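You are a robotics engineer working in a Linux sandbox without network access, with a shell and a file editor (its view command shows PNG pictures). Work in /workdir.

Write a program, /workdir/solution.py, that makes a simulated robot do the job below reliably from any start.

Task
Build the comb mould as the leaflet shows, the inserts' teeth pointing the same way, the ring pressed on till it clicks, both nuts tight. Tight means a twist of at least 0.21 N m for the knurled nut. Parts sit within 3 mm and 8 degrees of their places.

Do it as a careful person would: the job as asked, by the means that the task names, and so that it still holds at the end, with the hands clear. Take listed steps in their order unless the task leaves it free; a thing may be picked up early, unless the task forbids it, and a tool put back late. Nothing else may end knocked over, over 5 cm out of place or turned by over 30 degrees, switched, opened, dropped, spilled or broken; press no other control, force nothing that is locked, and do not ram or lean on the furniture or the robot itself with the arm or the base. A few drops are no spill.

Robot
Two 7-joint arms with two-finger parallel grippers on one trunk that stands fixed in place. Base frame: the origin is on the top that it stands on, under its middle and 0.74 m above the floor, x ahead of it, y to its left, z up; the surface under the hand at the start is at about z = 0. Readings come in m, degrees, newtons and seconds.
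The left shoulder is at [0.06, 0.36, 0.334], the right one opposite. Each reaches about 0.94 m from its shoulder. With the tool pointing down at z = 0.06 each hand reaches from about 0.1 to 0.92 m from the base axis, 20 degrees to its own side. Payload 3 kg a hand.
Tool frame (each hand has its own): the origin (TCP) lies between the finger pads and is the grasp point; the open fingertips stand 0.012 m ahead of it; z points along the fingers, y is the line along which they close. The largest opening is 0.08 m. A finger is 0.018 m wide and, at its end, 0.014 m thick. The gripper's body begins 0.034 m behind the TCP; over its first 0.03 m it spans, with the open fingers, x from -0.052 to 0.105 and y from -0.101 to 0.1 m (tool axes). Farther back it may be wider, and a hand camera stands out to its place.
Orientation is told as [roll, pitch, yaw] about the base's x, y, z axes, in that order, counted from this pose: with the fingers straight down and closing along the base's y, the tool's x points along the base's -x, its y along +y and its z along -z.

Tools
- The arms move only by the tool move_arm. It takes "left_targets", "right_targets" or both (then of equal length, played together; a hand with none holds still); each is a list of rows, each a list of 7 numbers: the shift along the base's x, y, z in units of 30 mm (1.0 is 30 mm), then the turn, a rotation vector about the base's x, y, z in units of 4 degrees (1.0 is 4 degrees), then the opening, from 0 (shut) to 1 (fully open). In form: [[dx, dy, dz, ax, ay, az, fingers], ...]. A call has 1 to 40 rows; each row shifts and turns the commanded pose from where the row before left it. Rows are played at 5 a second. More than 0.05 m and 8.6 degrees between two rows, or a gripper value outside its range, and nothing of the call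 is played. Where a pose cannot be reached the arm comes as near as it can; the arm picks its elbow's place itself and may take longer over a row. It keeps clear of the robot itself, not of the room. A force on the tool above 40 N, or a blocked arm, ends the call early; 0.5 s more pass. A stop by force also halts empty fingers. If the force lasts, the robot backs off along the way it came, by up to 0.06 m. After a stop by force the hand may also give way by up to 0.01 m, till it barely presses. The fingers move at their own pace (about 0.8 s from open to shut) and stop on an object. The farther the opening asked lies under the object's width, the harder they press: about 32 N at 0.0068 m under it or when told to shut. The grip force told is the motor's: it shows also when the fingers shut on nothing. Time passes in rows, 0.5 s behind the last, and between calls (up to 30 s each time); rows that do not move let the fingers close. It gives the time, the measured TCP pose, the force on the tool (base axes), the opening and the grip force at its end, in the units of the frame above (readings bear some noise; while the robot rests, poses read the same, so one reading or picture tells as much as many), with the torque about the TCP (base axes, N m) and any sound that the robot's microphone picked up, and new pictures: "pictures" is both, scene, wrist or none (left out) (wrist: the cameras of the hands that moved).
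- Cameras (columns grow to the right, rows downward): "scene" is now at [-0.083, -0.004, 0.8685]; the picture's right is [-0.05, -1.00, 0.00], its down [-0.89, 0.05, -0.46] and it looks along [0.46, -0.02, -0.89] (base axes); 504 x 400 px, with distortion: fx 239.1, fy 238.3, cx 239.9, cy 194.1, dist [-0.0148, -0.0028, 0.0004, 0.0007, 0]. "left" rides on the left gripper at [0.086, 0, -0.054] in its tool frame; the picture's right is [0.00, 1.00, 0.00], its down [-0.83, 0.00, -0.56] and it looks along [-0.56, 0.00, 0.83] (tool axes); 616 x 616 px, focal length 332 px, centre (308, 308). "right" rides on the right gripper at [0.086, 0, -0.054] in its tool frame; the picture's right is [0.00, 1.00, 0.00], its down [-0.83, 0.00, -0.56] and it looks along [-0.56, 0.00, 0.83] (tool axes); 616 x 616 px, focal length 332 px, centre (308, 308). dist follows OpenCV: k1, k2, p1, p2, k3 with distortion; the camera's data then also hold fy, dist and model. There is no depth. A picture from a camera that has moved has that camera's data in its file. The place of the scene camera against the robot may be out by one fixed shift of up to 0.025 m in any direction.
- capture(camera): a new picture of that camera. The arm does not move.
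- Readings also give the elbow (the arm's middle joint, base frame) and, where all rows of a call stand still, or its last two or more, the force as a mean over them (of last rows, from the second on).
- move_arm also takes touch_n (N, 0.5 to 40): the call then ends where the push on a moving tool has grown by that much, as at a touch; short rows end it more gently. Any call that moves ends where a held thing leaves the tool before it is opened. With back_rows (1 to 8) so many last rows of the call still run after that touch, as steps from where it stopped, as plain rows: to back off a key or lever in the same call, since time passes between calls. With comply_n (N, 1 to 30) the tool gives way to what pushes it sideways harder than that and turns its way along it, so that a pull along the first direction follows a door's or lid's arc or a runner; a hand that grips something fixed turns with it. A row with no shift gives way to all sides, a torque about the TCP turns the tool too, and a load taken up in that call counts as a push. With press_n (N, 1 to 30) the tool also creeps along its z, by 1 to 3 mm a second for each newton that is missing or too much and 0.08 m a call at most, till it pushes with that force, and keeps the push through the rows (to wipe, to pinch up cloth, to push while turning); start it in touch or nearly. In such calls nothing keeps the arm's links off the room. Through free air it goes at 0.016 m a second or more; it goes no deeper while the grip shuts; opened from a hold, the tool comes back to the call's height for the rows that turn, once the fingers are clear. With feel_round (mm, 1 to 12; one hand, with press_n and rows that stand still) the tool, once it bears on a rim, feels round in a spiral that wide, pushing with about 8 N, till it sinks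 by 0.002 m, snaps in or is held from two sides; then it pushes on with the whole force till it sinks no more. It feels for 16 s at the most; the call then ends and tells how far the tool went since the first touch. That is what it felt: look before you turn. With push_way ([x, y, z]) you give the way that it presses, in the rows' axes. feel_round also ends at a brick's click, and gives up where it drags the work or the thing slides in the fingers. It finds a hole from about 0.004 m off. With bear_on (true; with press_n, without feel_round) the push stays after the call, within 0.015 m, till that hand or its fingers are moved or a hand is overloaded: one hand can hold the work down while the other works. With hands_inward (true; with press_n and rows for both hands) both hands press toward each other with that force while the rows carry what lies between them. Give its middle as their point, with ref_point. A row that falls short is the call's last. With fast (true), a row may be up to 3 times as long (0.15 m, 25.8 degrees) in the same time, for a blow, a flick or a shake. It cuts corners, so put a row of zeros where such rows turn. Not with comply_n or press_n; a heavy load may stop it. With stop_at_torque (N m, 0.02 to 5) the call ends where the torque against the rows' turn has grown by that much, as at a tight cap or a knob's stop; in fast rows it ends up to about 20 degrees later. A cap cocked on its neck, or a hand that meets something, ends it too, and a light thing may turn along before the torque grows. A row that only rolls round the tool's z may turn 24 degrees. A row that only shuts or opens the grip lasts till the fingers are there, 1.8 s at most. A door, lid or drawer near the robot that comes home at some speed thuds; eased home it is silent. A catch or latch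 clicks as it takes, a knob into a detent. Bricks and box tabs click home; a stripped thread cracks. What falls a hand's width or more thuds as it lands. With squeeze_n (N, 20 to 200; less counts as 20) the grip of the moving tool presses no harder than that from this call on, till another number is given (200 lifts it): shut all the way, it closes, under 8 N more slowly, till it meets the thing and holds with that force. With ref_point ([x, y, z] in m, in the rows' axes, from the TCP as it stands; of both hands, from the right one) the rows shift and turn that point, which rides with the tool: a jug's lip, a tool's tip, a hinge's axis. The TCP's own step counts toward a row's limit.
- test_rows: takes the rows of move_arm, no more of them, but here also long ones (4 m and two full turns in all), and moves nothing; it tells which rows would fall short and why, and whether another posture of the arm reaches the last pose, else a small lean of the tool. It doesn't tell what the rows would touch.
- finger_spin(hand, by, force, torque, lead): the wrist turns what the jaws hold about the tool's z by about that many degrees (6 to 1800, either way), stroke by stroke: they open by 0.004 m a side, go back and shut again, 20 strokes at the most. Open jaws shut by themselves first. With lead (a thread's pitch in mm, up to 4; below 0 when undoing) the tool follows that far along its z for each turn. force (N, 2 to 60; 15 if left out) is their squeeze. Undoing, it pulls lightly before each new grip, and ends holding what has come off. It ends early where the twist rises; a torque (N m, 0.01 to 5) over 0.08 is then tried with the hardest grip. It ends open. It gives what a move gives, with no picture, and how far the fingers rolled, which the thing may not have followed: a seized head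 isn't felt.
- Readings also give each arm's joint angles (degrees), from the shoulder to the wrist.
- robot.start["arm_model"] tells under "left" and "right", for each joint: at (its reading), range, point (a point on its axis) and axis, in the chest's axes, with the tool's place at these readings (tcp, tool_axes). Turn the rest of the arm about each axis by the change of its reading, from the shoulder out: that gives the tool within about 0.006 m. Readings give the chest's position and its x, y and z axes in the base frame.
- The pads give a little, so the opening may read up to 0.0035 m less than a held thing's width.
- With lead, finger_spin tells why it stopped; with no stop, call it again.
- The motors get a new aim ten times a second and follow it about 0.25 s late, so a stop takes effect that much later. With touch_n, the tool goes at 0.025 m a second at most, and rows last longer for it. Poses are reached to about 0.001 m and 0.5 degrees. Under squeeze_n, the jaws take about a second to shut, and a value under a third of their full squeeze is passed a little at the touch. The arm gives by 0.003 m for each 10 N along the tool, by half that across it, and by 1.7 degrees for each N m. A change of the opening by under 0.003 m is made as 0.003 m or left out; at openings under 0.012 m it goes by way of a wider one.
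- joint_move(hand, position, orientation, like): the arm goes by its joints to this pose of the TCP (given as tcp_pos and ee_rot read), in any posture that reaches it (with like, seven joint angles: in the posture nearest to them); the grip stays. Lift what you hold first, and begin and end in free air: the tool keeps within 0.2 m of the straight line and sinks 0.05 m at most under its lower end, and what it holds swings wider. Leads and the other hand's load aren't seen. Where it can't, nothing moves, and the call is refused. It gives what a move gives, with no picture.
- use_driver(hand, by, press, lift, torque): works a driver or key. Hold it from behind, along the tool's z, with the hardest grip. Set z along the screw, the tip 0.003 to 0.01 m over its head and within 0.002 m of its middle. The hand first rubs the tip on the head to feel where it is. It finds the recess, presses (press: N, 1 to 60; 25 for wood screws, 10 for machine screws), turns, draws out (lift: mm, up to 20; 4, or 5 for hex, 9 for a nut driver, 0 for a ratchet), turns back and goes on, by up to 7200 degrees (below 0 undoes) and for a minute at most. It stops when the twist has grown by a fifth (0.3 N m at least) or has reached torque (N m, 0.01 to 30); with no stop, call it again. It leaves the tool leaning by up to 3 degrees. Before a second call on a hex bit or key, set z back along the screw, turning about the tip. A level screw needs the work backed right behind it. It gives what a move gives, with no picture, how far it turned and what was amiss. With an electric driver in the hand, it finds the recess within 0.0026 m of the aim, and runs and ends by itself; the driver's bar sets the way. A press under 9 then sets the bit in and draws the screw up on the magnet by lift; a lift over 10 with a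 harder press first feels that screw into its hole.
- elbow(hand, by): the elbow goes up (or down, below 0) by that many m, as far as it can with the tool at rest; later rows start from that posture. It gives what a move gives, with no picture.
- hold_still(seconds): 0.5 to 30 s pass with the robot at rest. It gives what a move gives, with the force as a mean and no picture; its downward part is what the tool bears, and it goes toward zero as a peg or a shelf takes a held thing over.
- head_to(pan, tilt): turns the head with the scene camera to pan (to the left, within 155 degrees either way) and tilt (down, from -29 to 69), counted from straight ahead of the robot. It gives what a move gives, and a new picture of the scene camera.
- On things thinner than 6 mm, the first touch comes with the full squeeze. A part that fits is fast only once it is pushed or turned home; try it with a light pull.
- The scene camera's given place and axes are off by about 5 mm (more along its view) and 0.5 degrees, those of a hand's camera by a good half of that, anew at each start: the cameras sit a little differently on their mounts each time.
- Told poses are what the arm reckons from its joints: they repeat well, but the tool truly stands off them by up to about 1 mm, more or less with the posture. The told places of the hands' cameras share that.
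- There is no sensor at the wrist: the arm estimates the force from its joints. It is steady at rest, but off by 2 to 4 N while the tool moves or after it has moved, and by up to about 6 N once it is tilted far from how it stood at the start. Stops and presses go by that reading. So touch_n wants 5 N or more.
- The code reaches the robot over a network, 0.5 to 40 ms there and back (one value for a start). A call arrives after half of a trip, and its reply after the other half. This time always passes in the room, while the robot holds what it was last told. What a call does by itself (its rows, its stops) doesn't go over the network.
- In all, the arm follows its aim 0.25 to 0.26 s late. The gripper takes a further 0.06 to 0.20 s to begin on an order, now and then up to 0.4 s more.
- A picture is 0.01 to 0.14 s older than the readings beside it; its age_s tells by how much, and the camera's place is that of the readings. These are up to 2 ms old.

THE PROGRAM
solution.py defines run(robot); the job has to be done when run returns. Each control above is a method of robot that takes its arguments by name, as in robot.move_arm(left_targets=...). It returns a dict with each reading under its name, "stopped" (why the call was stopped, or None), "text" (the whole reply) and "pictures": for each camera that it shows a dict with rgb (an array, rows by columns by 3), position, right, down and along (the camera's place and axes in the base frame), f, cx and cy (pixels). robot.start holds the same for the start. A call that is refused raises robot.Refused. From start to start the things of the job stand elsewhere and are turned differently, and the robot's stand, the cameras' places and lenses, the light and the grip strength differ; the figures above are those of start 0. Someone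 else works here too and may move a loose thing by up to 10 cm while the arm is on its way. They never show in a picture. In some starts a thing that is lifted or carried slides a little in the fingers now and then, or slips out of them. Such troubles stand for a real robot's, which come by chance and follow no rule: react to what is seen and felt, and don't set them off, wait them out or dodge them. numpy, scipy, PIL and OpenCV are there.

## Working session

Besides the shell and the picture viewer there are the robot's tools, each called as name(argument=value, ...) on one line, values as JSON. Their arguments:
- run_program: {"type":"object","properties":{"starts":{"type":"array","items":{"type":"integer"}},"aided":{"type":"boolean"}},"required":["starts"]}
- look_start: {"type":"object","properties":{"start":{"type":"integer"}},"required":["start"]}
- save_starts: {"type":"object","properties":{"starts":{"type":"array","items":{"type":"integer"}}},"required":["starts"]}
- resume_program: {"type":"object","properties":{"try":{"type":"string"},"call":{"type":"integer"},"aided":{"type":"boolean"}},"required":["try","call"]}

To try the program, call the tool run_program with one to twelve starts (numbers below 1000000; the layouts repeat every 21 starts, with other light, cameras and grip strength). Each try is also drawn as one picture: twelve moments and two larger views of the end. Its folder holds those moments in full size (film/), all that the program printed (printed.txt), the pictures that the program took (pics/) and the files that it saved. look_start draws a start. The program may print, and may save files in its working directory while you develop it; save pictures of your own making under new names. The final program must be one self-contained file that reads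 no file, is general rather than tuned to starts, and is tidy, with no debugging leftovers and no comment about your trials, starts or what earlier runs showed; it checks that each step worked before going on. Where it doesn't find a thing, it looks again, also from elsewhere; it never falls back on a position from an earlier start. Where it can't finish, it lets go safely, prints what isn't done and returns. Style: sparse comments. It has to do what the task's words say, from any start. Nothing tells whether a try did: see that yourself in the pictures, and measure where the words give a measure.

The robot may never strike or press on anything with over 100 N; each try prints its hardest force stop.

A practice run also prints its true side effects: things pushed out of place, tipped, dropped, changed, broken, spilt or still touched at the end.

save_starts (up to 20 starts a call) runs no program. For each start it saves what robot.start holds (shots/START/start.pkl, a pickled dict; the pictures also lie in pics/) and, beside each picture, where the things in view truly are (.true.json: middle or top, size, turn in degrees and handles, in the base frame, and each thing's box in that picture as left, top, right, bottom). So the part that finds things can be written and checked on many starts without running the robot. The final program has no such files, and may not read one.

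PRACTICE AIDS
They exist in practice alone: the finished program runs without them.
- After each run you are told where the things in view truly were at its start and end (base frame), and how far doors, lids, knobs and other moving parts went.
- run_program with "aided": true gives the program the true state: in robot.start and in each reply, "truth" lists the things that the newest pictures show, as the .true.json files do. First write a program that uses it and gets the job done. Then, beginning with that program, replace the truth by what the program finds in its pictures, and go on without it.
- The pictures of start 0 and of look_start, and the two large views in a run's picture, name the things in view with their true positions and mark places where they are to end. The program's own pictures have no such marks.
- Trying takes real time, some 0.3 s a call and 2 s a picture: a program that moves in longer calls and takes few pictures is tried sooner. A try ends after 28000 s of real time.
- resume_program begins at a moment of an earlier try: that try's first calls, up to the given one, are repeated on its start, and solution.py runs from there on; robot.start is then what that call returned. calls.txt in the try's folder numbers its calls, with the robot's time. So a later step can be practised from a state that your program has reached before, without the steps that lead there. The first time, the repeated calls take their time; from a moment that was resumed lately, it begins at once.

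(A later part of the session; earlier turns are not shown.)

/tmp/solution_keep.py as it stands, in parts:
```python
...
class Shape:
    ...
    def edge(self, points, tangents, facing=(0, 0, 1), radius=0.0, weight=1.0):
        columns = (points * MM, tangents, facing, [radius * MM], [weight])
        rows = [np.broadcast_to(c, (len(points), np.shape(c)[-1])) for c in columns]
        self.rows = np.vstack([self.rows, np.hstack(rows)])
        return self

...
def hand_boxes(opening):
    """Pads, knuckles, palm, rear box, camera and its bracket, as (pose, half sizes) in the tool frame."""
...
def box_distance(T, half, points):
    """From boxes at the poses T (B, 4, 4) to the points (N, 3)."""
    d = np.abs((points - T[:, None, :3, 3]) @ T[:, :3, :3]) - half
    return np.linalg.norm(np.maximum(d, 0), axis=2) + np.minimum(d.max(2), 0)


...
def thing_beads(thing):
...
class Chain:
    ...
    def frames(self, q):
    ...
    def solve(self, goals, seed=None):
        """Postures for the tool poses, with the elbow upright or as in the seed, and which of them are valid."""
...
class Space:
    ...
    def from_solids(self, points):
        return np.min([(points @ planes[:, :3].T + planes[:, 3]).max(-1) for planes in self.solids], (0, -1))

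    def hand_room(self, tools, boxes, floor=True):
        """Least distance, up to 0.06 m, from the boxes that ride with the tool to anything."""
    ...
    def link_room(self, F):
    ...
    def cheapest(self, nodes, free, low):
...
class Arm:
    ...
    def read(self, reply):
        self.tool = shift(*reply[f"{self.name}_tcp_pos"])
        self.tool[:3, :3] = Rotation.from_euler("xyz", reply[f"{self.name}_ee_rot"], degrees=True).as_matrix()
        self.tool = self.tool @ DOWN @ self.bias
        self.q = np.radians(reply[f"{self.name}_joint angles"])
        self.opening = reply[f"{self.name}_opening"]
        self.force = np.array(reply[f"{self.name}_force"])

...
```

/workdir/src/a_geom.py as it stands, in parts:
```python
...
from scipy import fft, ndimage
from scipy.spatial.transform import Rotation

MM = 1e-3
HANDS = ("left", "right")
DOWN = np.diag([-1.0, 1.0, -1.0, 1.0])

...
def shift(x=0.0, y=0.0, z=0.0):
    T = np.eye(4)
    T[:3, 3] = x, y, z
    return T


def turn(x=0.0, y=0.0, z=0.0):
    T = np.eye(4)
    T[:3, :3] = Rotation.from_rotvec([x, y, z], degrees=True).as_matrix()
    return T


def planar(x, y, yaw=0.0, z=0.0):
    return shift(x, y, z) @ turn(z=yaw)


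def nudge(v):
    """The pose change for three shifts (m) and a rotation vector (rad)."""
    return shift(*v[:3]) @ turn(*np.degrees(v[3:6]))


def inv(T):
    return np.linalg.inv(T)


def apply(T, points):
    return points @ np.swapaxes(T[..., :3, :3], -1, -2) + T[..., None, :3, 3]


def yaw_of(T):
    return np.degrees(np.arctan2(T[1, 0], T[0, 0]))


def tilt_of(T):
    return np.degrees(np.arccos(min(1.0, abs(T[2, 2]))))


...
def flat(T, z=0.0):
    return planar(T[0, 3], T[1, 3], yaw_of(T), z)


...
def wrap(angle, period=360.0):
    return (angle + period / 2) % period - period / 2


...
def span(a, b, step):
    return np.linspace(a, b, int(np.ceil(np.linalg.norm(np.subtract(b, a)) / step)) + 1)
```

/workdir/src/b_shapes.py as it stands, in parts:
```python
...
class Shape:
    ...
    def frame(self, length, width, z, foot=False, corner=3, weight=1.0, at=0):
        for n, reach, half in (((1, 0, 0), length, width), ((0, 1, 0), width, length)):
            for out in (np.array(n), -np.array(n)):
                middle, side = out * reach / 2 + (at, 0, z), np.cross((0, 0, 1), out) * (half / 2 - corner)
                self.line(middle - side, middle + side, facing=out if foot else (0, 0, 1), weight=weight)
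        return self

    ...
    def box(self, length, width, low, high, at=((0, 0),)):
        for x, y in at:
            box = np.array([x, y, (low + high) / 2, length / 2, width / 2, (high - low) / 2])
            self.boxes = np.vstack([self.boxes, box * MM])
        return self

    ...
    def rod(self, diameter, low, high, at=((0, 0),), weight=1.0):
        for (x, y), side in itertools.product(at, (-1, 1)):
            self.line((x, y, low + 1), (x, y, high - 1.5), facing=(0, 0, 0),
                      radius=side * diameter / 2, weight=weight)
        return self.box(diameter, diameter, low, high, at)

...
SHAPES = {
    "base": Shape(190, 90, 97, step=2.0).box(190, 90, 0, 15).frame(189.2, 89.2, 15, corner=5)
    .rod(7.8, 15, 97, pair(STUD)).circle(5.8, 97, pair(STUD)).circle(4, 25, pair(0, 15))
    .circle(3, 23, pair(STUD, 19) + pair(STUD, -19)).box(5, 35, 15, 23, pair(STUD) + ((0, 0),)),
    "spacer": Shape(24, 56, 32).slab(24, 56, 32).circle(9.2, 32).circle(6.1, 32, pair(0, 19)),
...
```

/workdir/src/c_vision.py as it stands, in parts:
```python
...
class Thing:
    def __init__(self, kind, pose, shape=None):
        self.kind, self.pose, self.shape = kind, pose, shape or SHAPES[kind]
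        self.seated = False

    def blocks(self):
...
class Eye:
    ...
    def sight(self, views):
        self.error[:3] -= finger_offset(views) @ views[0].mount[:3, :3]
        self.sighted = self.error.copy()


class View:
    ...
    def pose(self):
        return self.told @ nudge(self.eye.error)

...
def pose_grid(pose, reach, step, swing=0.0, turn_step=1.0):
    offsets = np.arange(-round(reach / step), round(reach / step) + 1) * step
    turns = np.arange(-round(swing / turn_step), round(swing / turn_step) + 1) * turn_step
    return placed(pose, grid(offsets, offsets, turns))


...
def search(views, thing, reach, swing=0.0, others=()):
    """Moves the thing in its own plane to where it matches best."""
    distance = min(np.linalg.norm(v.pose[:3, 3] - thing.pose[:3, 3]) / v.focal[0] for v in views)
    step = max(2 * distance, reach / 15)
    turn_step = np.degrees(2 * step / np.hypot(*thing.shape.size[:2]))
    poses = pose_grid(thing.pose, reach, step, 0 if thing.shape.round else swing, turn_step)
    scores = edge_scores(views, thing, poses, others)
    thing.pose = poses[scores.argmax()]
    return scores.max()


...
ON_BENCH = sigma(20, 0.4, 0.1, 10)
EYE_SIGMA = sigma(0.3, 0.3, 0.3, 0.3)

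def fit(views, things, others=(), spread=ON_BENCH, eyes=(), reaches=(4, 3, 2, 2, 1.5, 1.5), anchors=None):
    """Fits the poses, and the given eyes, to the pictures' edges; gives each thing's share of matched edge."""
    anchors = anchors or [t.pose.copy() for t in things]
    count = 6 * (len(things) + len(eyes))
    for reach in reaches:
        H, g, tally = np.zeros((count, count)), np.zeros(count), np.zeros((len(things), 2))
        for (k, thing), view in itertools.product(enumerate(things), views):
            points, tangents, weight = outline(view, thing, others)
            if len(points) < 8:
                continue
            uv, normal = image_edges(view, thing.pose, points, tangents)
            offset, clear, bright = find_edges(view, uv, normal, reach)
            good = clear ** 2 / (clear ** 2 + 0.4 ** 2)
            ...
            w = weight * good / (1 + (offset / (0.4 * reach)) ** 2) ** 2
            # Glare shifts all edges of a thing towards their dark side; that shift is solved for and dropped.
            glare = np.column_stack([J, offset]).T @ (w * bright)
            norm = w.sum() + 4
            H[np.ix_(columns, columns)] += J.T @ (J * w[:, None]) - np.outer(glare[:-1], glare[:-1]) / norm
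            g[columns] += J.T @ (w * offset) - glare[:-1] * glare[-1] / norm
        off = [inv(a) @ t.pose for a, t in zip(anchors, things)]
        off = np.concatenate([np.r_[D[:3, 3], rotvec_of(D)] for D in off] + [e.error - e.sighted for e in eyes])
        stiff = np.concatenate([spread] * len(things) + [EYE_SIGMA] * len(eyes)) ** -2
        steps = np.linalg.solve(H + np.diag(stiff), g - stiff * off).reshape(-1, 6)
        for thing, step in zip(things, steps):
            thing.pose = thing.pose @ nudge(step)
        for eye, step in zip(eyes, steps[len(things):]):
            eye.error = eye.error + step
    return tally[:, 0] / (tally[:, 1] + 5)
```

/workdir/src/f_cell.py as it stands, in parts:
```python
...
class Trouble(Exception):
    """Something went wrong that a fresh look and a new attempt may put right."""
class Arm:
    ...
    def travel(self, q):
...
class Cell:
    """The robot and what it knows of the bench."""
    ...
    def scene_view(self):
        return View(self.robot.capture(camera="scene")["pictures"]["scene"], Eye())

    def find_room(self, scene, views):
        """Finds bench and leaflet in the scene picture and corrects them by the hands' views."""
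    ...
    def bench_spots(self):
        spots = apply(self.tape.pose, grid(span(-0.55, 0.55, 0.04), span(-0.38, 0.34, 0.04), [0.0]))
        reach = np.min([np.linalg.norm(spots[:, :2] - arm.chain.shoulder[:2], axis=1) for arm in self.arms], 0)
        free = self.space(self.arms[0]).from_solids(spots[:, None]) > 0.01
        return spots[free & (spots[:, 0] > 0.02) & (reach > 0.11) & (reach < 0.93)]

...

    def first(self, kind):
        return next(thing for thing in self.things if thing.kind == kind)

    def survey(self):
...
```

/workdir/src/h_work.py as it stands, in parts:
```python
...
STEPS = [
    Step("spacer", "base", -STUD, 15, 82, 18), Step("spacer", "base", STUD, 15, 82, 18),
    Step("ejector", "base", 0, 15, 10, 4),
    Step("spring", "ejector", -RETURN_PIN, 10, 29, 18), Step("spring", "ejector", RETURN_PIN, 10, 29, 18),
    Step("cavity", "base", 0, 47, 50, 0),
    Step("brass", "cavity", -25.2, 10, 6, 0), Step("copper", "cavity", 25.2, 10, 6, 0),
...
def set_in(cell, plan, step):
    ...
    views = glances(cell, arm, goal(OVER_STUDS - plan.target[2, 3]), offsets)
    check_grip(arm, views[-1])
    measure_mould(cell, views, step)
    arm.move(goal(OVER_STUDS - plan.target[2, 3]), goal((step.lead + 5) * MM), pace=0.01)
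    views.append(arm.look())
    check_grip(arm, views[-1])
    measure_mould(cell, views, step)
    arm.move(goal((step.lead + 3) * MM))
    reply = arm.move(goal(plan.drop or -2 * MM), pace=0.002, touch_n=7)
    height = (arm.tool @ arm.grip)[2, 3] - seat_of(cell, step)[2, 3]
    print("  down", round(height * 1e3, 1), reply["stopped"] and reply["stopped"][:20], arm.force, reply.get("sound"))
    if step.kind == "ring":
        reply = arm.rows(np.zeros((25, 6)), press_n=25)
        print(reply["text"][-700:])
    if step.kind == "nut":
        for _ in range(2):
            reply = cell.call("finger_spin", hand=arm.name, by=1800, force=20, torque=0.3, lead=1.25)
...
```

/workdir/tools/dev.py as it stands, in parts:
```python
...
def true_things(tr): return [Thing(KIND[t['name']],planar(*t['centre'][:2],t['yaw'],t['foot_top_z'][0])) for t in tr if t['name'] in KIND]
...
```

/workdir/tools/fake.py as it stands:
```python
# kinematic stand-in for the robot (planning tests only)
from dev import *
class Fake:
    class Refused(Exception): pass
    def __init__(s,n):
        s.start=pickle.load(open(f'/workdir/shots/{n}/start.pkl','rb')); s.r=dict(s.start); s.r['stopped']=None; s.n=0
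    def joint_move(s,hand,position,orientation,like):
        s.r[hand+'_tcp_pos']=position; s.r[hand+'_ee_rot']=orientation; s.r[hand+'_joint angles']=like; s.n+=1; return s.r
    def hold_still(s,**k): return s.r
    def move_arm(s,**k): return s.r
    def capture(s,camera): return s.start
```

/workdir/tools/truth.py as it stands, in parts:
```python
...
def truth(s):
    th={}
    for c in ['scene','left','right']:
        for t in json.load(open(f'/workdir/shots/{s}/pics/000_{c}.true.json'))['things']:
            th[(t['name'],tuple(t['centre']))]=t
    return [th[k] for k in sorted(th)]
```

```bash
cd /workdir
python - <<'E'
import re
p='/workdir/src/b_shapes.py'; s=open(p).read()
s=s.replace('.box(190, 90, 0, 15).frame(189.2, 89.2, 15, corner=5)','.box(190, 90, 0, 16).frame(189.2, 89.2, 15.3, corner=5)').replace('.rod(7.8, 15, 97','.rod(7.8, 16, 97').replace('.box(5, 35, 15, 23','.box(5, 35, 16, 23')
open(p,'w').write(s)
p='/workdir/src/h_work.py'; s=open(p).read()
s=s.replace('STUD, 15, 82','STUD, 16, 81').replace('0, 15, 10, 4','0, 16, 10, 4').replace('0, 47, 50','0, 48, 49').replace('63, 34','64, 33').replace('83, 14','84, 13').replace('touch_n=7','touch_n=15')
open(p,'w').write(s)
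E
cd tools; (python t_plan.py 0 1 2 3 4 5 6 7 8 9 10 > /tmp/p1.txt &  python t_plan.py 11 12 13 14 15 16 17 18 19 20 > /tmp/p2.txt; wait); cat /tmp/p1.txt /tmp/p2.txt | sed -E 's/ [a-z]{3,4}:[lr][0-9.]+(t[0-9]+)?(d[0-9]+)?//g'; grep '^1[23] ' /tmp/p2.txt
```

```text
0  [cavi [0.3  0.12] FETCH linf t0] [copp [0.14 0.2 ] FETCH linf t0] [top [0.74 0.26] FETCH l2.4 t34] [ring [ 0.86 -0.05] FETCH r1.4 t24] [nut [0.82 0.05] FETCH l1.2 t15] 11
1  [top [0.81 0.3 ] FETCH linf t0] [spru [0.85 0.  ] FETCH r1.5 t34] [ring [0.84 0.1 ] FETCH l1.2 t15] 15
2  [spri [0.37 0.38] FETCH r1.4 t15] [bras [0.35 0.44] FETCH l1.3 t15] 15
3  [copp [0.07 0.09] FETCH r2.6 t24] [top [0.8  0.28] FETCH l3.4 t15] [ring [ 0.84 -0.18] FETCH r1.1 t15] 14
4  [top [0.76 0.11] FETCH l0.7 t0] [spru [0.78 0.21] FETCH l1.1 t15] 12
5  [spac [0.17 0.23] FETCH r5.0 t15] [bras [ 0.52 -0.07] FETCH r0.8 t0] [copp [ 0.08 -0.1 ] FETCH l2.6 t24] 22
6  [bras [0.24 0.33] FETCH r1.5 t24] [nut [ 0.4  -0.25] FETCH l1.5 t15] 9
7  [bush [0.9  0.23] FETCH linf t0] [ring [ 0.82 -0.03] FETCH r1.1 t15] [nut [ 0.9  -0.11] FETCH r1.7 t34] 7
8  [spri [0.11 0.06] FETCH r1.5 t24] [spri [ 0.15 -0.07] FETCH l1.0 t15] [cavi [0.31 0.16] FETCH linf t0] [spru [ 0.87 -0.02] FETCH r1.7 t34] [nut [0.72 0.25] FETCH l1.5 t24] 9
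9  [spri [0.11 0.05] FETCH r2.0 t34] [bush [ 0.87 -0.05] FETCH r2.2 t34] [top [0.85 0.15] FETCH l1.2 t15] [spru [ 0.79 -0.03] FETCH r1.0 t15] [ring [ 0.84 -0.11] FETCH r1.1 t15] 12
10  [bras [0.34 0.4 ] FETCH r1.1 t15] [bush [ 0.34 -0.25] FETCH l1.4 t15] [ring [ 0.15 -0.28] FETCH l2.7 t24] 12
11  [bush [0.83 0.03] FETCH l1.4 t15] [bush [0.9  0.13] FETCH l3.1 t35] 11
12  [copp [0.41 0.65] FETCH l0.7 t0] 12
13  [spac [0.09 0.06] FETCH r1.9 t34] [bras [0.12 0.13] FETCH r1.2 t15] 14
14  [cavi [0.19 0.16] FETCH r3.4 t24] [bras [ 0.1  -0.02] FETCH linf t0] [bush [ 0.81 -0.02] FETCH r1.1 t14] 11
15  [cavi [0.55 0.36] FETCH linf t0] 14
16  [bras [0.2  0.33] FETCH r2.5 t34] [nut [ 0.12 -0.22] FETCH l1.1 t15] [nut [0.12 0.04] FETCH r3.1 t24] 10
17  [ejec [ 0.11 -0.2 ] FETCH l2.1 t0] [copp [0.42 0.07] FETCH r0.7 t0] [bush [0.84 0.05] FETCH l1.4 t24] 18
18  [cavi [0.21 0.15] FETCH r2.4 t15] [copp [0.38 0.14] FETCH r0.9 t0] [ring [0.88 0.24] FETCH l1.7 t24] [nut [ 0.87 -0.1 ] FETCH r1.3 t24] 14
19  [copp [0.27 0.17] FETCH r0.9 t0] [top [0.85 0.2 ] FETCH l1.7 t0] 18
20  [bras [0.46 0.14] FETCH r2.3 t15] [bush [0.85 0.03] FETCH l2.2 t24] 10
12  spac:r5.5t27d18 spac:l2.9t27 ejec:l2.6d2 spri:l3.8d18 spri:r3.7d18 cavi:l2.3 bras:l3.4 [copp [0.41 0.65] FETCH l0.7 t0] top:r1.7 spru:r2.8 ring:l3.0 nut:r1.7 nut:r1.7 12
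13  [spac [0.09 0.06] FETCH r1.9 t34] spac:l4.2t27 ejec:l2.2d2 spri:r4.0d18 spri:r3.8d18 cavi:r1.3 [bras [0.12 0.13] FETCH r1.2 t15] copp:r3.1 bush:l2.3 bush:l2.3 top:r1.8 spru:r3.0 ring:r2.7 nut:r1.9 nut:r1.7 14
```

```bash
cd /workdir && cat > solution.py <<'E'
import numpy as np
np.set_printoptions(precision=2,suppress=True,linewidth=170)
def run(robot):
    r=robot.start; h='right'
    p0=np.array(r[h+'_tcp_pos']); S={'r':r}
    def pos(): return (np.array(S['r'][h+'_tcp_pos'])-p0)*1e3
    def go(d,n=1,**k):
        r=S['r']=robot.move_arm(**{h+'_targets':[[*(np.array(d,float)/30/n),0,0,0,0]]*n},**k)
        print(np.round(pos(),1), r[h+'_ee_rot'], r[h+'_force'], r['time_s'], r['stopped'])
        return r
    for goal in ((3,0,5),(0,2,0),(2,1.2,0)):
        print('to',goal)
        for i in range(3): go(np.array(goal)-pos())
    go((0,0,-40),20,touch_n=8)
    r=go((0,0,0),5,press_n=12,feel_round=4,push_way=[0,0,-1])
    print([l for l in r['text'].split('\n') if not l.startswith(('left','right_','chest'))], list(r))
    go((0,0,0),2)
E
```

```text
(no output)
```

resume_program(try="010_start12", call=124)

```text
start 12: the program ran to its end; ended at 201 s after 12 calls; force stops 0; side effects: cm riser1 is still touched; picture: runs/012_start12/film.png
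truly, at the start (base frame, m): mould base middle [0.332, 0.164, 0.049], turned -172.0 degrees; ejector plate middle [0.429, 0.384, 0.024], turned -64.0 degrees; spacer block middle [0.412, 0.546, 0.016], turned -75.0 degrees; return spring middle [0.537, 0.155, 0.011], turned 37.0 degrees; spacer block middle [0.192, 0.227, 0.016], turned -178.0 degrees; return spring middle [0.486, 0.515, 0.011], turned 124.0 degrees; cavity plate middle [0.549, 0.404, 0.008], turned -80.0 degrees; brass comb insert middle [0.547, 0.27, 0.007], turned 83.0 degrees; copper comb insert middle [0.408, 0.65, 0.007], turned -134.0 degrees; top plate middle [0.612, -0.11, 0.01], turned 5.0 degrees; sprue bush middle [0.504, 0.015, 0.012], turned -100.0 degrees; locating ring middle [0.241, -0.097, 0.006], turned -125.0 degrees; knurled nut middle [0.482, 0.226, 0.008], turned 141.0 degrees; knurled nut middle [0.332, 0.038, 0.008], turned 33.0 degrees; leaflet middle [0.734, 0.236, 0.133], turned -90.0 degrees; bush stand middle [0.435, -0.095, 0.007], turned -90.0 degrees
truly, at the end (base frame, m): mould base middle [0.332, 0.164, 0.049], turned -172.0 degrees; ejector plate middle [0.429, 0.384, 0.024], turned -64.0 degrees; spacer block middle [0.266, 0.156, 0.032], turned -173.0 degrees; spacer block middle [0.397, 0.174, 0.096], turned -172.0 degrees; return spring middle [0.486, 0.515, 0.011], turned 124.0 degrees; cavity plate middle [0.549, 0.404, 0.008], turned -80.0 degrees; brass comb insert middle [0.547, 0.27, 0.007], turned 83.0 degrees; copper comb insert middle [0.408, 0.65, 0.007], turned -134.0 degrees; top plate middle [0.612, -0.11, 0.01], turned 5.0 degrees; locating ring middle [0.241, -0.097, 0.006], turned -125.0 degrees; knurled nut middle [0.332, 0.038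, 0.008], turned 33.0 degrees; bush stand middle [0.435, -0.095, 0.007], turned -90.0 degrees; leaflet middle [0.734, 0.236, 0.133], turned -90.0 degrees
to (3, 0, 5)
[2.8 0.2 5.3] [0.7, -28.6, -172.7] [-0.6, 5.3, -3.8] 186.1 None
[3.  0.3 5.5] [0.7, -28.5, -172.7] [-0.6, 5.3, -3.8] 186.8 None
[ 3.2 -0.6  3.9] [0.7, -28.6, -172.7] [0.2, 3.8, -4.0] 187.5 None
to (0, 2, 0)
[0.5 2.5 0.6] [0.7, -28.5, -172.7] [0.3, 3.0, -2.1] 188.2 None
[-0.7  2.4 -0.1] [0.7, -28.5, -172.7] [0.3, 3.1, -3.6] 189.0 None
[ 0.6  1.4 -0.2] [0.7, -28.5, -172.7] [0.0, 2.4, -1.4] 189.7 None
to (2, 1.2, 0)
[ 2.1  0.7 -0.5] [0.7, -28.6, -172.7] [0.0, 2.3, -1.8] 190.4 None
[1.8 1.8 0.3] [0.7, -28.5, -172.7] [-0.3, 3.3, -1.8] 191.2 None
[ 1.8  0.6 -0.4] [0.7, -28.5, -172.7] [-0.6, 3.7, -2.4] 191.9 None
[ 2.6  1.2 -3.5] [0.7, -28.5, -172.7] [-1.8, 3.7, -1.4] 193.5 stopped in row 5 (right hand): the force on the tool changed by as much as was asked; the commanded pose now lies on the row's line, as far along as the tool got
[ -2.    1.  -20.3] [0.9, -28.6, -172.7] [-1.4, 3.1, -2.2] 199.8 stopped in row 5 (right hand): it sank and bears again, or is held from two sides; the commanded pose is now the measured one
['time_s: 199.8', "right joints allow a turn about the tool's z of: [280.0, -100.0]", 'the right tool went since the first touch: [-0.0046, -0.0001, -0.017]', 'head pan, tilt: [13.5, 60.8]', 'stopped in row 5 (right hand): it sank and bears again, or is held from two sides; the commanded pose is now the measured one'] ['stopped', 'text', 'time_s', 'left_tcp_pos', 'left_ee_rot', 'left_force', 'left_mean force', 'left_ft_torque', 'left_opening', 'left_gripper_force', 'left_joint angles', 'left_elbow', 'right_tcp_pos', 'right_ee_rot', 'right_force', 'right_mean force', 'right_ft_torque', 'right_opening',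 'right_gripper_force', 'right_joint angles', 'right_elbow', "right joints allow a turn about the tool's z of", 'the right tool went since the first touch', 'chest position', 'chest axes', 'head pan, tilt', 'stopped in row 5 (right hand)', 'pictures']
[ -2.    1.  -20.3] [0.9, -28.7, -172.7] [-1.6, 3.3, -2.4] 200.7 None
```

```bash
cd /workdir
cat > solution.py <<'E'
import numpy as np
np.set_printoptions(precision=2,suppress=True,linewidth=170)
def run(robot):
    r=robot.start; h='right'
    p0=np.array(r[h+'_tcp_pos']); S={'r':r}
    def pos(): return (np.array(S['r'][h+'_tcp_pos'])-p0)*1e3
    def go(d,n=1,**k):
        r=S['r']=robot.move_arm(**{h+'_targets':[[*(np.array(d,float)/30/n),0,0,0,0]]*n},**k)
        print(np.round(pos(),1), r[h+'_force'], r['time_s'], (r['stopped'] or '')[30:70])
        return r
    for x,y in ((-1.3,0.3),(-0.3,0.3),(-2.3,0.3),(-1.3,1.5),(-1.3,-1),(0.2,1.5)):
        print('at',x,y)
        go(np.array([x,y,0])-pos())
        r=go((0,0,-30),15,touch_n=8)
        for i in range(3):
            if pos()[2]<-27: break
            go((0,0,0),5,press_n=10,feel_round=2.5,push_way=[0,0,-1])
        go((0,0,-pos()[2]),8)
E
```

```text
(no output)
```

resume_program(try="010_start12", call=124)

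```text
start 12: the program ran to its end; ended at 272 s after 24 calls; force stops 0; side effects: cm base is still touched; picture: runs/013_start12/film.png
truly, at the start (base frame, m): mould base middle [0.332, 0.164, 0.049], turned -172.0 degrees; ejector plate middle [0.429, 0.384, 0.024], turned -64.0 degrees; spacer block middle [0.412, 0.546, 0.016], turned -75.0 degrees; return spring middle [0.537, 0.155, 0.011], turned 37.0 degrees; spacer block middle [0.192, 0.227, 0.016], turned -178.0 degrees; return spring middle [0.486, 0.515, 0.011], turned 124.0 degrees; cavity plate middle [0.549, 0.404, 0.008], turned -80.0 degrees; brass comb insert middle [0.547, 0.27, 0.007], turned 83.0 degrees; copper comb insert middle [0.408, 0.65, 0.007], turned -134.0 degrees; top plate middle [0.612, -0.11, 0.01], turned 5.0 degrees; sprue bush middle [0.504, 0.015, 0.012], turned -100.0 degrees; locating ring middle [0.241, -0.097, 0.006], turned -125.0 degrees; knurled nut middle [0.482, 0.226, 0.008], turned 141.0 degrees; knurled nut middle [0.332, 0.038, 0.008], turned 33.0 degrees; leaflet middle [0.734, 0.236, 0.133], turned -90.0 degrees; bush stand middle [0.435, -0.095, 0.007], turned -90.0 degrees
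truly, at the end (base frame, m): mould base middle [0.332, 0.163, 0.049], turned -173.0 degrees; ejector plate middle [0.429, 0.384, 0.024], turned -64.0 degrees; spacer block middle [0.267, 0.155, 0.032], turned -174.0 degrees; spacer block middle [0.398, 0.172, 0.032], turned -173.0 degrees; return spring middle [0.486, 0.515, 0.011], turned 124.0 degrees; cavity plate middle [0.549, 0.404, 0.008], turned -80.0 degrees; brass comb insert middle [0.547, 0.27, 0.007], turned 83.0 degrees; copper comb insert middle [0.408, 0.65, 0.007], turned -134.0 degrees; top plate middle [0.612, -0.11, 0.01], turned 5.0 degrees; locating ring middle [0.241, -0.097, 0.006], turned -125.0 degrees; knurled nut middle [0.332, 0.038, 0.008], turned 33.0 degrees; bush stand middle [0.435, -0.095, 0.007], turned -90.0 degrees; leaflet middle [0.734, 0.236, 0.133], turned -90.0 degrees
at -1.3 0.3
[-1.6  0.5  0. ] [-0.8, 4.6, -2.8] 186.1 
[ -1.4   0.6 -30.5] [0.0, 2.3, 0.0] 189.6 
[-1.2  0.1 -0.1] [-1.4, 4.2, -2.5] 191.7 
at -0.3 0.3
[-0.2  0.7  0.8] [-1.5, 5.2, -3.8] 192.4 
[ -1.    1.1 -20.5] [-2.1, 3.8, -2.2] 195.6 : the force on the tool changed by as mu
[ -1.    0.3 -72.1] [0.0, 3.7, 0.3] 202.1  it sank and bears again, or is held fro
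[-1.1  0.2 -0.2] [-0.9, 3.8, -2.2] 204.2 
at -2.3 0.3
[-1.9  0.2  0.5] [-2.5, 3.2, -1.9] 204.9 
[ -1.7   0.6 -21.1] [0.2, 4.0, -2.9] 208.2 : the force on the tool changed by as mu
[ -0.8  -0.8 -79.2] [1.1, 6.2, -2.9] 225.5  it sank and bears again, or is held fro
[-0.4 -1.   0.1] [-0.3, 4.4, -1.1] 227.8 
at -1.3 1.5
[-1.6  1.2 -0.2] [0.2, 5.1, -1.8] 228.5 
[-1.4  2.1 -3.2] [1.2, 2.4, -2.6] 230.1  the force on the tool changed by as muc
[ -0.7  -1.2 -83.4] [0.9, 4.2, -3.1] 241.3 
[-1.  -1.5 -0.2] [0.1, 5.2, -2.2] 243.4 
at -1.3 -1
[-1.3 -0.4  0.5] [-1.4, 4.2, -3.7] 244.1 
[ -0.7  -0.6 -20.2] [-0.9, 4.5, 0.0] 247.2 : the force on the tool changed by as mu
[ -0.6  -1.1 -84.1] [-1.0, 2.2, 1.9] 253.8  it sank and bears again, or is held fro
[-0.7 -0.9 -0.8] [-1.6, 4.0, -3.0] 255.9 
at 0.2 1.5
[-0.3  1.6 -0.2] [-1.9, 4.1, -1.8] 256.6 
[ 0.7  1.6 -1.8] [-1.6, 4.5, -0.7] 258.1  the force on the tool changed by as muc
[ -1.6  -0.8 -18.9] [-0.5, 4.1, -0.8] 264.2  it sank and bears again, or is held fro
[ -0.5  -1.4 -82.6] [-0.8, 5.4, 0.0] 270.0  it sank and bears again, or is held fro
[ -0.8  -1.8 -24. ] [-1.6, 3.8, -1.6] 271.6  the held thing left the tool; the comma
```

```bash
cd /workdir
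python - <<'E'
p='/workdir/src/c_vision.py'; s=open(p).read()
s=s.replace('''    def __init__(self, kind, pose, shape=None):
        self.kind, self.pose, self.shape = kind, pose, shape or SHAPES[kind]
        self.seated = False
''','''    """A part or a fixture. Its stance tells how it lies on its footing, the level frame under its middle."""

    def __init__(self, kind, pose, shape=None, stance=UPRIGHT):
        self.kind, self.pose, self.shape, self.stance = kind, pose, shape or SHAPES[kind], stance
        self.seated = False

    @property
    def footing(self):
        return self.pose @ inv(self.stance)

    @property
    def extent(self):
        return np.abs(self.stance[:3, :3]) @ self.shape.size

    @property
    def spins(self):
        return self.shape.round and abs(self.stance[2, 2]) > 0.5

    def level(self):
        self.pose = flat(self.footing, self.footing[2, 3]) @ self.stance
''')
s=s.replace('''    """Moves the thing in its own plane to where it matches best."""''','''    """Moves the thing on its footing's plane to where it matches best."""''')
s=s.replace('''np.hypot(*thing.shape.size[:2]))
    poses = pose_grid(thing.pose, reach, step, 0 if thing.shape.round else swing, turn_step)''','''np.hypot(*thing.extent[:2]))
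    poses = pose_grid(thing.footing, reach, step, 0 if thing.spins else swing, turn_step) @ thing.stance''')
s=s.replace('''def fit(views, things, others=(), spread=ON_BENCH, eyes=(), reaches=(4, 3, 2, 2, 1.5, 1.5), anchors=None):
    """Fits the poses, and the given eyes, to the pictures' edges; gives each thing's share of matched edge."""
    anchors = anchors or [t.pose.copy() for t in things]
    count = 6 * (len(things) + len(eyes))
''','''def fit(views, things, others=(), spread=ON_BENCH, axes=UPRIGHT, eyes=(), reaches=(4, 3, 2, 2, 1.5, 1.5)):
    """Fits the poses, and the given eyes, to the pictures' edges; gives each thing's share of matched edge.

    The spread is how far a pose may be off at the outset, along and about the given axes.
    """
    anchors = [t.pose for t in things]
    count = 6 * (len(things) + len(eyes))
    scales = [np.kron(np.eye(2), axes[:3, :3].T @ a[:3, :3]) / spread[:, None] for a in anchors]
    stiff = block_diag(*[s.T @ s for s in scales], *[np.diag(EYE_SIGMA ** -2)] * len(eyes))
''')
s=s.replace('''        stiff = np.concatenate([spread] * len(things) + [EYE_SIGMA] * len(eyes)) ** -2
        steps = np.linalg.solve(H + np.diag(stiff), g - stiff * off).reshape(-1, 6)''','''        steps = np.linalg.solve(H + stiff, g - stiff @ off).reshape(-1, 6)''')
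open(p,'w').write(s)
p='/workdir/src/a_geom.py'; s=open(p).read()
s=s.replace('from scipy.spatial','from scipy.linalg import block_diag\nfrom scipy.spatial')
s=s.replace('DOWN = np.diag','UPRIGHT = np.eye(4)\nDOWN = np.diag')
s=s.replace('''def nudge(v):''','''def up(pose, height):
    return shift(z=height) @ pose


def nudge(v):''')
s=s.replace('''def tilt_of(T):
    return np.degrees(np.arccos(min(1.0, abs(T[2, 2]))))''','''def tilt_of(T):
    return np.degrees(np.arccos(np.clip(T[2, 2], -1, 1)))''')
open(p,'w').write(s)
E
cat > src/g_plan.py <<'E'


# ---------------------------------------------------------------- choosing grasps

# How high over a part's foot the fingertips take it, in mm.
TIPS = {"spacer": 17, "ejector": 3, "spring": 11, "cavity": 3, "brass": 8.5, "copper": 8.5, "bush": 3,
        "top": 4, "sprue": 11.5, "ring": 3, "nut": 5}
HOVER, OVER_STUDS, FINGER_GAP, LET_GO = 0.045, 0.117, 0.012, 0.006

# The tool's pose in the part's frame when shut, and how far to the side of that the open hand comes down.
Grasp = namedtuple("Grasp", "arm tool width side cost")


def lowest(boxes, tool):
    return min(apply(tool @ T, CORNERS * half)[:, 2].min() for T, half in boxes)


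def grasps_for(arms, thing, fetching):
    """Grasps with which the part can be stood upright; for fetching they may lean and lie off its middle."""
    size, upright = thing.extent, thing.stance is UPRIGHT
    tips, yaws = TIPS[thing.kind] * MM, range(0, 360, 15) if thing.spins else (0, 180)
    tilts, offsets, sides = (0,), (0, 0.12, -0.12) if thing.kind == "ejector" else (0,), (0,)
    if fetching:
        tips, yaws = min(tips, size[2] - 11 * MM) if upright else 2 * MM, yaws if thing.spins else (0, 90, 180, 270)
        tilts, offsets, sides = (0, 15, -15, 25, -25, 35, -35, 45, 55), (0, 0.12, -0.12, 0.24, -0.24), (0, 9, -9)
    elif thing.kind == "spacer":
        yaws, tilts, offsets = (90, 270), (0, 28), (0, 0.24)
    body, grasps = apply(inv(thing.footing), thing_beads(thing)[:, :3]), []
    for yaw, tilt, offset in itertools.product(yaws, tilts, (0,) if thing.spins else offsets):
        length, width = size[:2] if thing.spins or yaw % 180 == 0 else size[1::-1]
        height = tips + 12 * MM * np.cos(np.radians(tilt)) + 9 * MM * abs(np.sin(np.radians(tilt)))
        tool = turn(z=yaw) @ shift(offset * length, 0, height) @ turn(y=tilt) @ DOWN
        boxes, held = hand_boxes(width), inv(thing.stance) @ tool
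        if width < 0.06 and min(lowest(boxes, tool), lowest(boxes, held)) > 1.5 * MM and all(
                box_distance((tool @ T)[None], half, body).min() > 2 * MM for T, half in boxes[4:]):
            cost = abs(tilt) / (40 if tilt > 0 else 25) + abs(offset) * length / 0.03
            grasps += [Grasp(arm, held, width, side * MM, cost + abs(side) / 5) for arm in arms for side in sides]
    return grasps


def opening_for(grasp):
    return min(grasp.width + FINGER_GAP + 2 * abs(grasp.side), 0.08)


def rise_at(cell, pose):
    """How far above this place a part is free to travel."""
    near_mould = (np.abs((inv(cell.base.pose) @ pose)[:2, 3]) < cell.base.shape.size[:2] / 2).all()
    return OVER_STUDS - pose[2, 3] if near_mould else HOVER


class Visits:
    """What it costs to bring a hand down to each place with each grasp: guessed first, worked out on demand.

    With most_drop the part is set down, and may be let go that far above the place; without, it is picked up.
    """

    def __init__(self, cell, thing, places, grasps, most_drop=None):
        self.picking, self.most_drop = most_drop is None, most_drop or 0.0
        self.rise = rise_at(cell, places.reshape(-1, 4, 4)[0])
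        self.spaces = {arm: cell.space(arm, but=[thing], other_parked=True) for arm in cell.arms}
        tools = places[..., None, :, :] @ np.array([g.tool @ shift(y=g.side * self.picking) for g in grasps])
        labels = [(cell.arms.index(g.arm), g.width, g.side, g.cost) for g in grasps]
        keys = np.concatenate([tools.reshape(*tools.shape[:-2], 16), np.broadcast_to(labels, (*tools.shape[:-2], 4))], -1)
        _, first, index = np.unique(keys.reshape(-1, 20).round(5) + 0.0, axis=0, return_index=True, return_inverse=True)
        self.index, self.tools = index.reshape(tools.shape[:-2]), tools.reshape(-1, 4, 4)[first]
        self.grasps = [grasps[k % len(grasps)] for k in first]
        self.cost, self.drop = np.full(len(first), np.inf), np.full(len(first), np.nan)
        self.q = np.zeros((2, len(first), 7))
        for arm in {g.arm for g in grasps}:
            ks = np.flatnonzero([g.arm is arm for g in self.grasps])
            self.q[0, ks], high = arm.chain.solve(up(self.tools[ks], self.rise))
            self.q[1, ks], low = arm.chain.solve(self.tools[ks], self.q[0, ks])
            q = self.q[:, ks]
            play = np.minimum(q - arm.chain.low, arm.chain.high - q).min((0, 2))
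            valid = high & low & (np.abs(q[0] - q[1]).max(1) < 1.2)
            self.cost[ks[valid]] = 0.03 / (play[valid] + 0.03) + 1.0
        if self.picking:
            self.cost += [g.cost + 0.2 * g.arm.parked for g in self.grasps]

    def refine(self, k):
        """Puts the room around hand and arm into a guessed cost; tells whether that was still to do."""
        if not np.isnan(self.drop[k]):
            return False
        grasp = self.grasps[k]
        space, boxes = self.spaces[grasp.arm], hand_boxes(opening_for(grasp) if self.picking else grasp.width + LET_GO)
        heights = np.r_[span(0, self.most_drop, 0.002), span(self.most_drop, self.rise, 0.012)]
        poses = np.array([up(self.tools[k], h) for h in heights])
        pads = boxes[:2] + hand_boxes(grasp.width)[:2] * bool(grasp.side)
        room = np.minimum(space.hand_room(poses, pads, floor=False), space.hand_room(poses, boxes[2:]))
        room = np.minimum.accumulate(room[::-1])[::-1]
        costs = np.where((room > 1.4 * MM) & (heights <= self.most_drop), 0.005 / np.maximum(room, MM) + heights / 0.006, np.inf)
        links = space.link_room(space.chain.frames(self.q[:, k])).min() if costs.min() < np.inf else 0.0
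        self.cost[k] += costs.min() + 0.015 / links - 1.0 if links > 0.003 else np.inf
        self.drop[k] = heights[costs.argmin()]
        return True


def cheapest_way(*tables, extra=0.0):
    """The cost and the index of the cheapest combination of visits, or None."""
    while True:
        total = sum(table.cost[table.index] for table in tables) + extra
        best = np.unravel_index(total.argmin(), total.shape)
        if total[best] == np.inf:
            return None
        if not any(table.refine(np.broadcast_to(table.index, total.shape)[best]) for table in tables):
            return total[best], best


def spun(poses, period, step=30):
    """The poses, each turned in all the ways that leave a part of that period looking the same."""
    return np.array([pose @ turn(z=yaw) for pose in poses for yaw in np.arange(0, 360, period or step)])


def free_spots(cell, thing, count=8):
    """Places on the bench, well apart, where the part can be set down; and what speaks against each."""
    spots = cell.bench_spots()
    space = cell.space(cell.arms[0], but=[thing], other_parked=True)
    cloud = np.vstack([space.cloud, cell.arms[0].chain.pedestal])
    cloud = cloud[cloud[:, 2] < 0.12]
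    room = np.min(np.linalg.norm(spots[:, None, :2] - cloud[:, :2], axis=2) - cloud[:, 3], 1)
    room = np.minimum(room, space.from_solids(spots[:, None])) - np.hypot(*thing.shape.size[:2]) / 2
    inner = (np.abs(apply(inv(cell.tape.pose), spots)[:, :2]) < (0.42, 0.24)).all(1)
    way = sum(np.linalg.norm(spots - pose[:3, 3], axis=1) for pose in (thing.pose, cell.base.pose))
    awkward = np.linalg.norm(spots[:, :2] - (0.48, 0), axis=1)
    cost = np.where(inner & (room > 0.01), 0.04 / np.clip(room, 0.01, 0.08) + 2 * way + 4 * awkward, np.inf)
    chosen = []
    for k in np.argsort(cost)[:np.isfinite(cost).sum()]:
        if len(chosen) < count and all(np.linalg.norm(spots[k] - spots[j]) > 0.09 for j in chosen):
            chosen.append(k)
    return [shift(*spots[k, :2]) for k in chosen], cost[chosen]
E
cat > tools/t_plan.py <<'E'
from fake import *
def setup(s):
    r=Fake(s); c=Cell(r); V=[View(r.start['pictures'][a.name],a.eye,a.mount) for a in c.arms]
    for v in V: v.eye.sight([v])
    c.find_room(c.scene_view(),V); c.things=true_things(truth(s)); c.surveyed=True; c.face_base()
    return c
def name(g): return '%s t%d s%d'%(g.arm.name[0],np.degrees(np.arcsin(g.tool[2,0])),g.side*1e3)
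if __name__=='__main__':
  for s in map(int,sys.argv[1:]):
    c=setup(s); out='';t0=time.time()
    for step in STEPS:
        T=[t for t in c.things if t.kind==step.kind and not t.seated]; seat=seat_of(c,step)
        if not T: th=Thing(step.kind,seat); c.things.append(th); th.seated=True; continue
        th=T[0]; t1=time.time()
        p=direct_plan(c,th,step)
        if not p or p.cost>DEAR:
            f=fetch_plan(c,th)
            out+=' [%s %s'%(step.kind[:4],th.pose[:2,3])+(' (%.1f)'%p.cost if p else '')
            if f:
                out+=' %s %.1f'%(name(f.grasp),f.cost); g=f.grasp._replace(side=0)
                th.pose=resting_place(c,th,g,step); out+=' -> %s'%th.pose[:2,3]
                p=direct_plan(c,th,step)
            else: out+=' NOFETCH'; p=None
            out+=']'
        if p: out+=' %s:%s%.1f'%(step.kind[:4],p.grasp.arm.name[0],p.cost)+('d%d'%(p.drop*1e3) if p.drop else '')
        else: out+=' NONE'
        if time.time()-t1>6: out+='(%ds)'%(time.time()-t1)
        th.pose=seat; th.seated=True
    print(s,out,round(time.time()-t0),flush=True)
E
cat > src/h_work.py <<'E'


# ---------------------------------------------------------------- the steps of the leaflet

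# In mm: the seat on the part that carries it, the way from first contact down to it, the most it may slide alone.
Step = namedtuple("Step", "kind host x z lead drop")
STEPS = [
    Step("spacer", "base", -STUD, 16, 81, 18), Step("spacer", "base", STUD, 16, 81, 18),
    Step("ejector", "base", 0, 16, 9, 4),
    Step("spring", "ejector", -RETURN_PIN, 10, 29, 20), Step("spring", "ejector", RETURN_PIN, 10, 29, 20),
    Step("cavity", "base", 0, 48, 49, 0),
    Step("brass", "cavity", -25.2, 10, 6, 0), Step("copper", "cavity", 25.2, 10, 6, 0),
    Step("bush", "base", -STUD, 64, 33, 0), Step("bush", "base", STUD, 64, 33, 0),
    Step("top", "base", 0, 64, 33, 0),
    Step("sprue", "top", 0, 11, 9, 0),
    Step("ring", "sprue", 0, 9, 14, 0),
    Step("nut", "base", -STUD, 84, 13, 0), Step("nut", "base", STUD, 84, 13, 0),
]
DEAR = 12.0

# The yaw is the part's turn on its seat, the drop how far above the seat the hand lets go.
Plan = namedtuple("Plan", "cost thing grasp yaw drop")


def seat_of(cell, step):
    host = next(thing for thing in cell.things if thing.kind == step.host and thing.seated)
    place = inv(cell.base.pose) @ host.pose
    return cell.base.pose @ planar(*place[:2, 3], wrap(yaw_of(place), 180), host.pose[2, 3] - cell.base.pose[2, 3]) \
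        @ shift(step.x * MM, 0, step.z * MM)


def seat_visits(cell, thing, step, grasps):
    seats = spun([seat_of(cell, step)], thing.shape.period, 15)
    return seats, Visits(cell, thing, seats, grasps, step.drop * MM)


def direct_plan(cell, thing, step, held=None):
    """How to bring the part to its seat with one grasp: any good one, or the one it is held with."""
    if thing.stance is not UPRIGHT:
        return None
    grasps = [held] if held else grasps_for(cell.arms, thing, False)
    seats, put = seat_visits(cell, thing, step, grasps)
    way = cheapest_way(put) if held else cheapest_way(put, Visits(cell, thing, thing.pose, grasps))
    if way is None:
        return None
    cost, (s, g) = way
    return Plan(cost, thing, grasps[g], yaw_of(inv(seats[0]) @ seats[s]), put.drop[put.index[s, g]])


def fetch_plan(cell, thing):
    """How to get hold of the part at all, to set it down somewhere handier."""
    grasps = grasps_for(cell.arms, thing, True)
    way = cheapest_way(Visits(cell, thing, thing.pose, grasps)) if grasps else None
    return way and Plan(way[0], thing, grasps[way[1][0]], None, None)


def resting_place(cell, thing, held, step):
    """Where to stand the held part on the bench so that one grasp takes it from there to its seat."""
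    spots, costs = free_spots(cell, thing)
    places = spun(spots, 0)[:, None]
    extra = np.repeat(costs, len(places) // len(spots))[:, None, None]
    put = Visits(cell, thing, places, [held], 0.0)
    grasps = grasps_for(cell.arms, Thing(thing.kind, UPRIGHT), False)
    onward = Visits(cell, thing, places, grasps), seat_visits(cell, thing, step, grasps)[1]
    way = cheapest_way(put, *onward, extra=extra) or cheapest_way(put, extra=extra)
    if way is None:
        raise Trouble(f"no free place for the {thing.kind}")
    return places[way[1][0], 0]
E
python - <<'E'
p='/workdir/src/f_cell.py'; s=open(p).read()
s=s.replace('''    def first(self, kind):
        return next(thing for thing in self.things if thing.kind == kind)
''','''    def face_base(self):
        """The base looks the same from both sides; its -y, where the teeth will point, is to face the robot."""
        self.base = next(thing for thing in self.things if thing.kind == "base")
        self.base.seated = True
        if self.base.pose[:2, 1] @ self.base.pose[:2, 3] < 0:
            self.base.pose = self.base.pose @ turn(z=180)
''')
open(p,'w').write(s)
E
cd tools; (python t_plan.py 0 1 2 3 4 5 6 7 8 9 10 > /tmp/p1.txt 2>&1 &  python t_plan.py 11 12 13 14 15 16 17 18 19 20 > /tmp/p2.txt 2>&1; wait); cat /tmp/p1.txt /tmp/p2.txt | sed -E 's/ [a-z]{3,4}:[lr][0-9.]+(t[0-9]+)?(d[0-9]+)?//g'; grep '^1[23] ' /tmp/p2.txt
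```

```text
Traceback (most recent call last):
  File "/workdir/tools/t_plan.py", line 15, in <module>
    p=direct_plan(c,th,step)
  File "/tmp/_sol.py", line 1236, in direct_plan
    seats, put = seat_visits(cell, thing, step, grasps)
                 ~~~~~~~~~~~^^^^^^^^^^^^^^^^^^^^^^^^^^^
  File "/tmp/_sol.py", line 1228, in seat_visits
    return seats, Visits(cell, thing, seats, grasps, step.drop * MM)
                  ~~~~~~^^^^^^^^^^^^^^^^^^^^^^^^^^^^^^^^^^^^^^^^^^^^
  File "/tmp/_sol.py", line 1125, in __init__
    tools = places[..., None, :, :] @ np.array([g.tool @ shift(y=g.side * self.picking) for g in grasps])
            ~~~~~~~~~~~~~~~~~~~~~~~~^~~~~~~~~~~~~~~~~~~~~~~~~~~~~~~~~~~~~~~~~~~~~~~~~~~~~~~~~~~~~~~~~~~~~
ValueError: matmul: Input operand 1 has a mismatch in its core dimension 0, with gufunc signature (n?,k),(k,m?)->(n?,m?) (size 0 is different from 4)
Traceback (most recent call last):
  File "/workdir/tools/t_plan.py", line 15, in <module>
    p=direct_plan(c,th,step)
  File "/tmp/_sol.py", line 1236, in direct_plan
    seats, put = seat_visits(cell, thing, step, grasps)
                 ~~~~~~~~~~~^^^^^^^^^^^^^^^^^^^^^^^^^^^
  File "/tmp/_sol.py", line 1228, in seat_visits
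    return seats, Visits(cell, thing, seats, grasps, step.drop * MM)
                  ~~~~~~^^^^^^^^^^^^^^^^^^^^^^^^^^^^^^^^^^^^^^^^^^^^
  File "/tmp/_sol.py", line 1125, in __init__
    tools = places[..., None, :, :] @ np.array([g.tool @ shift(y=g.side * self.picking) for g in grasps])
            ~~~~~~~~~~~~~~~~~~~~~~~~^~~~~~~~~~~~~~~~~~~~~~~~~~~~~~~~~~~~~~~~~~~~~~~~~~~~~~~~~~~~~~~~~~~~~
ValueError: matmul: Input operand 1 has a mismatch in its core dimension 0, with gufunc signature (n?,k),(k,m?)->(n?,m?) (size 0 is different from 4)
```

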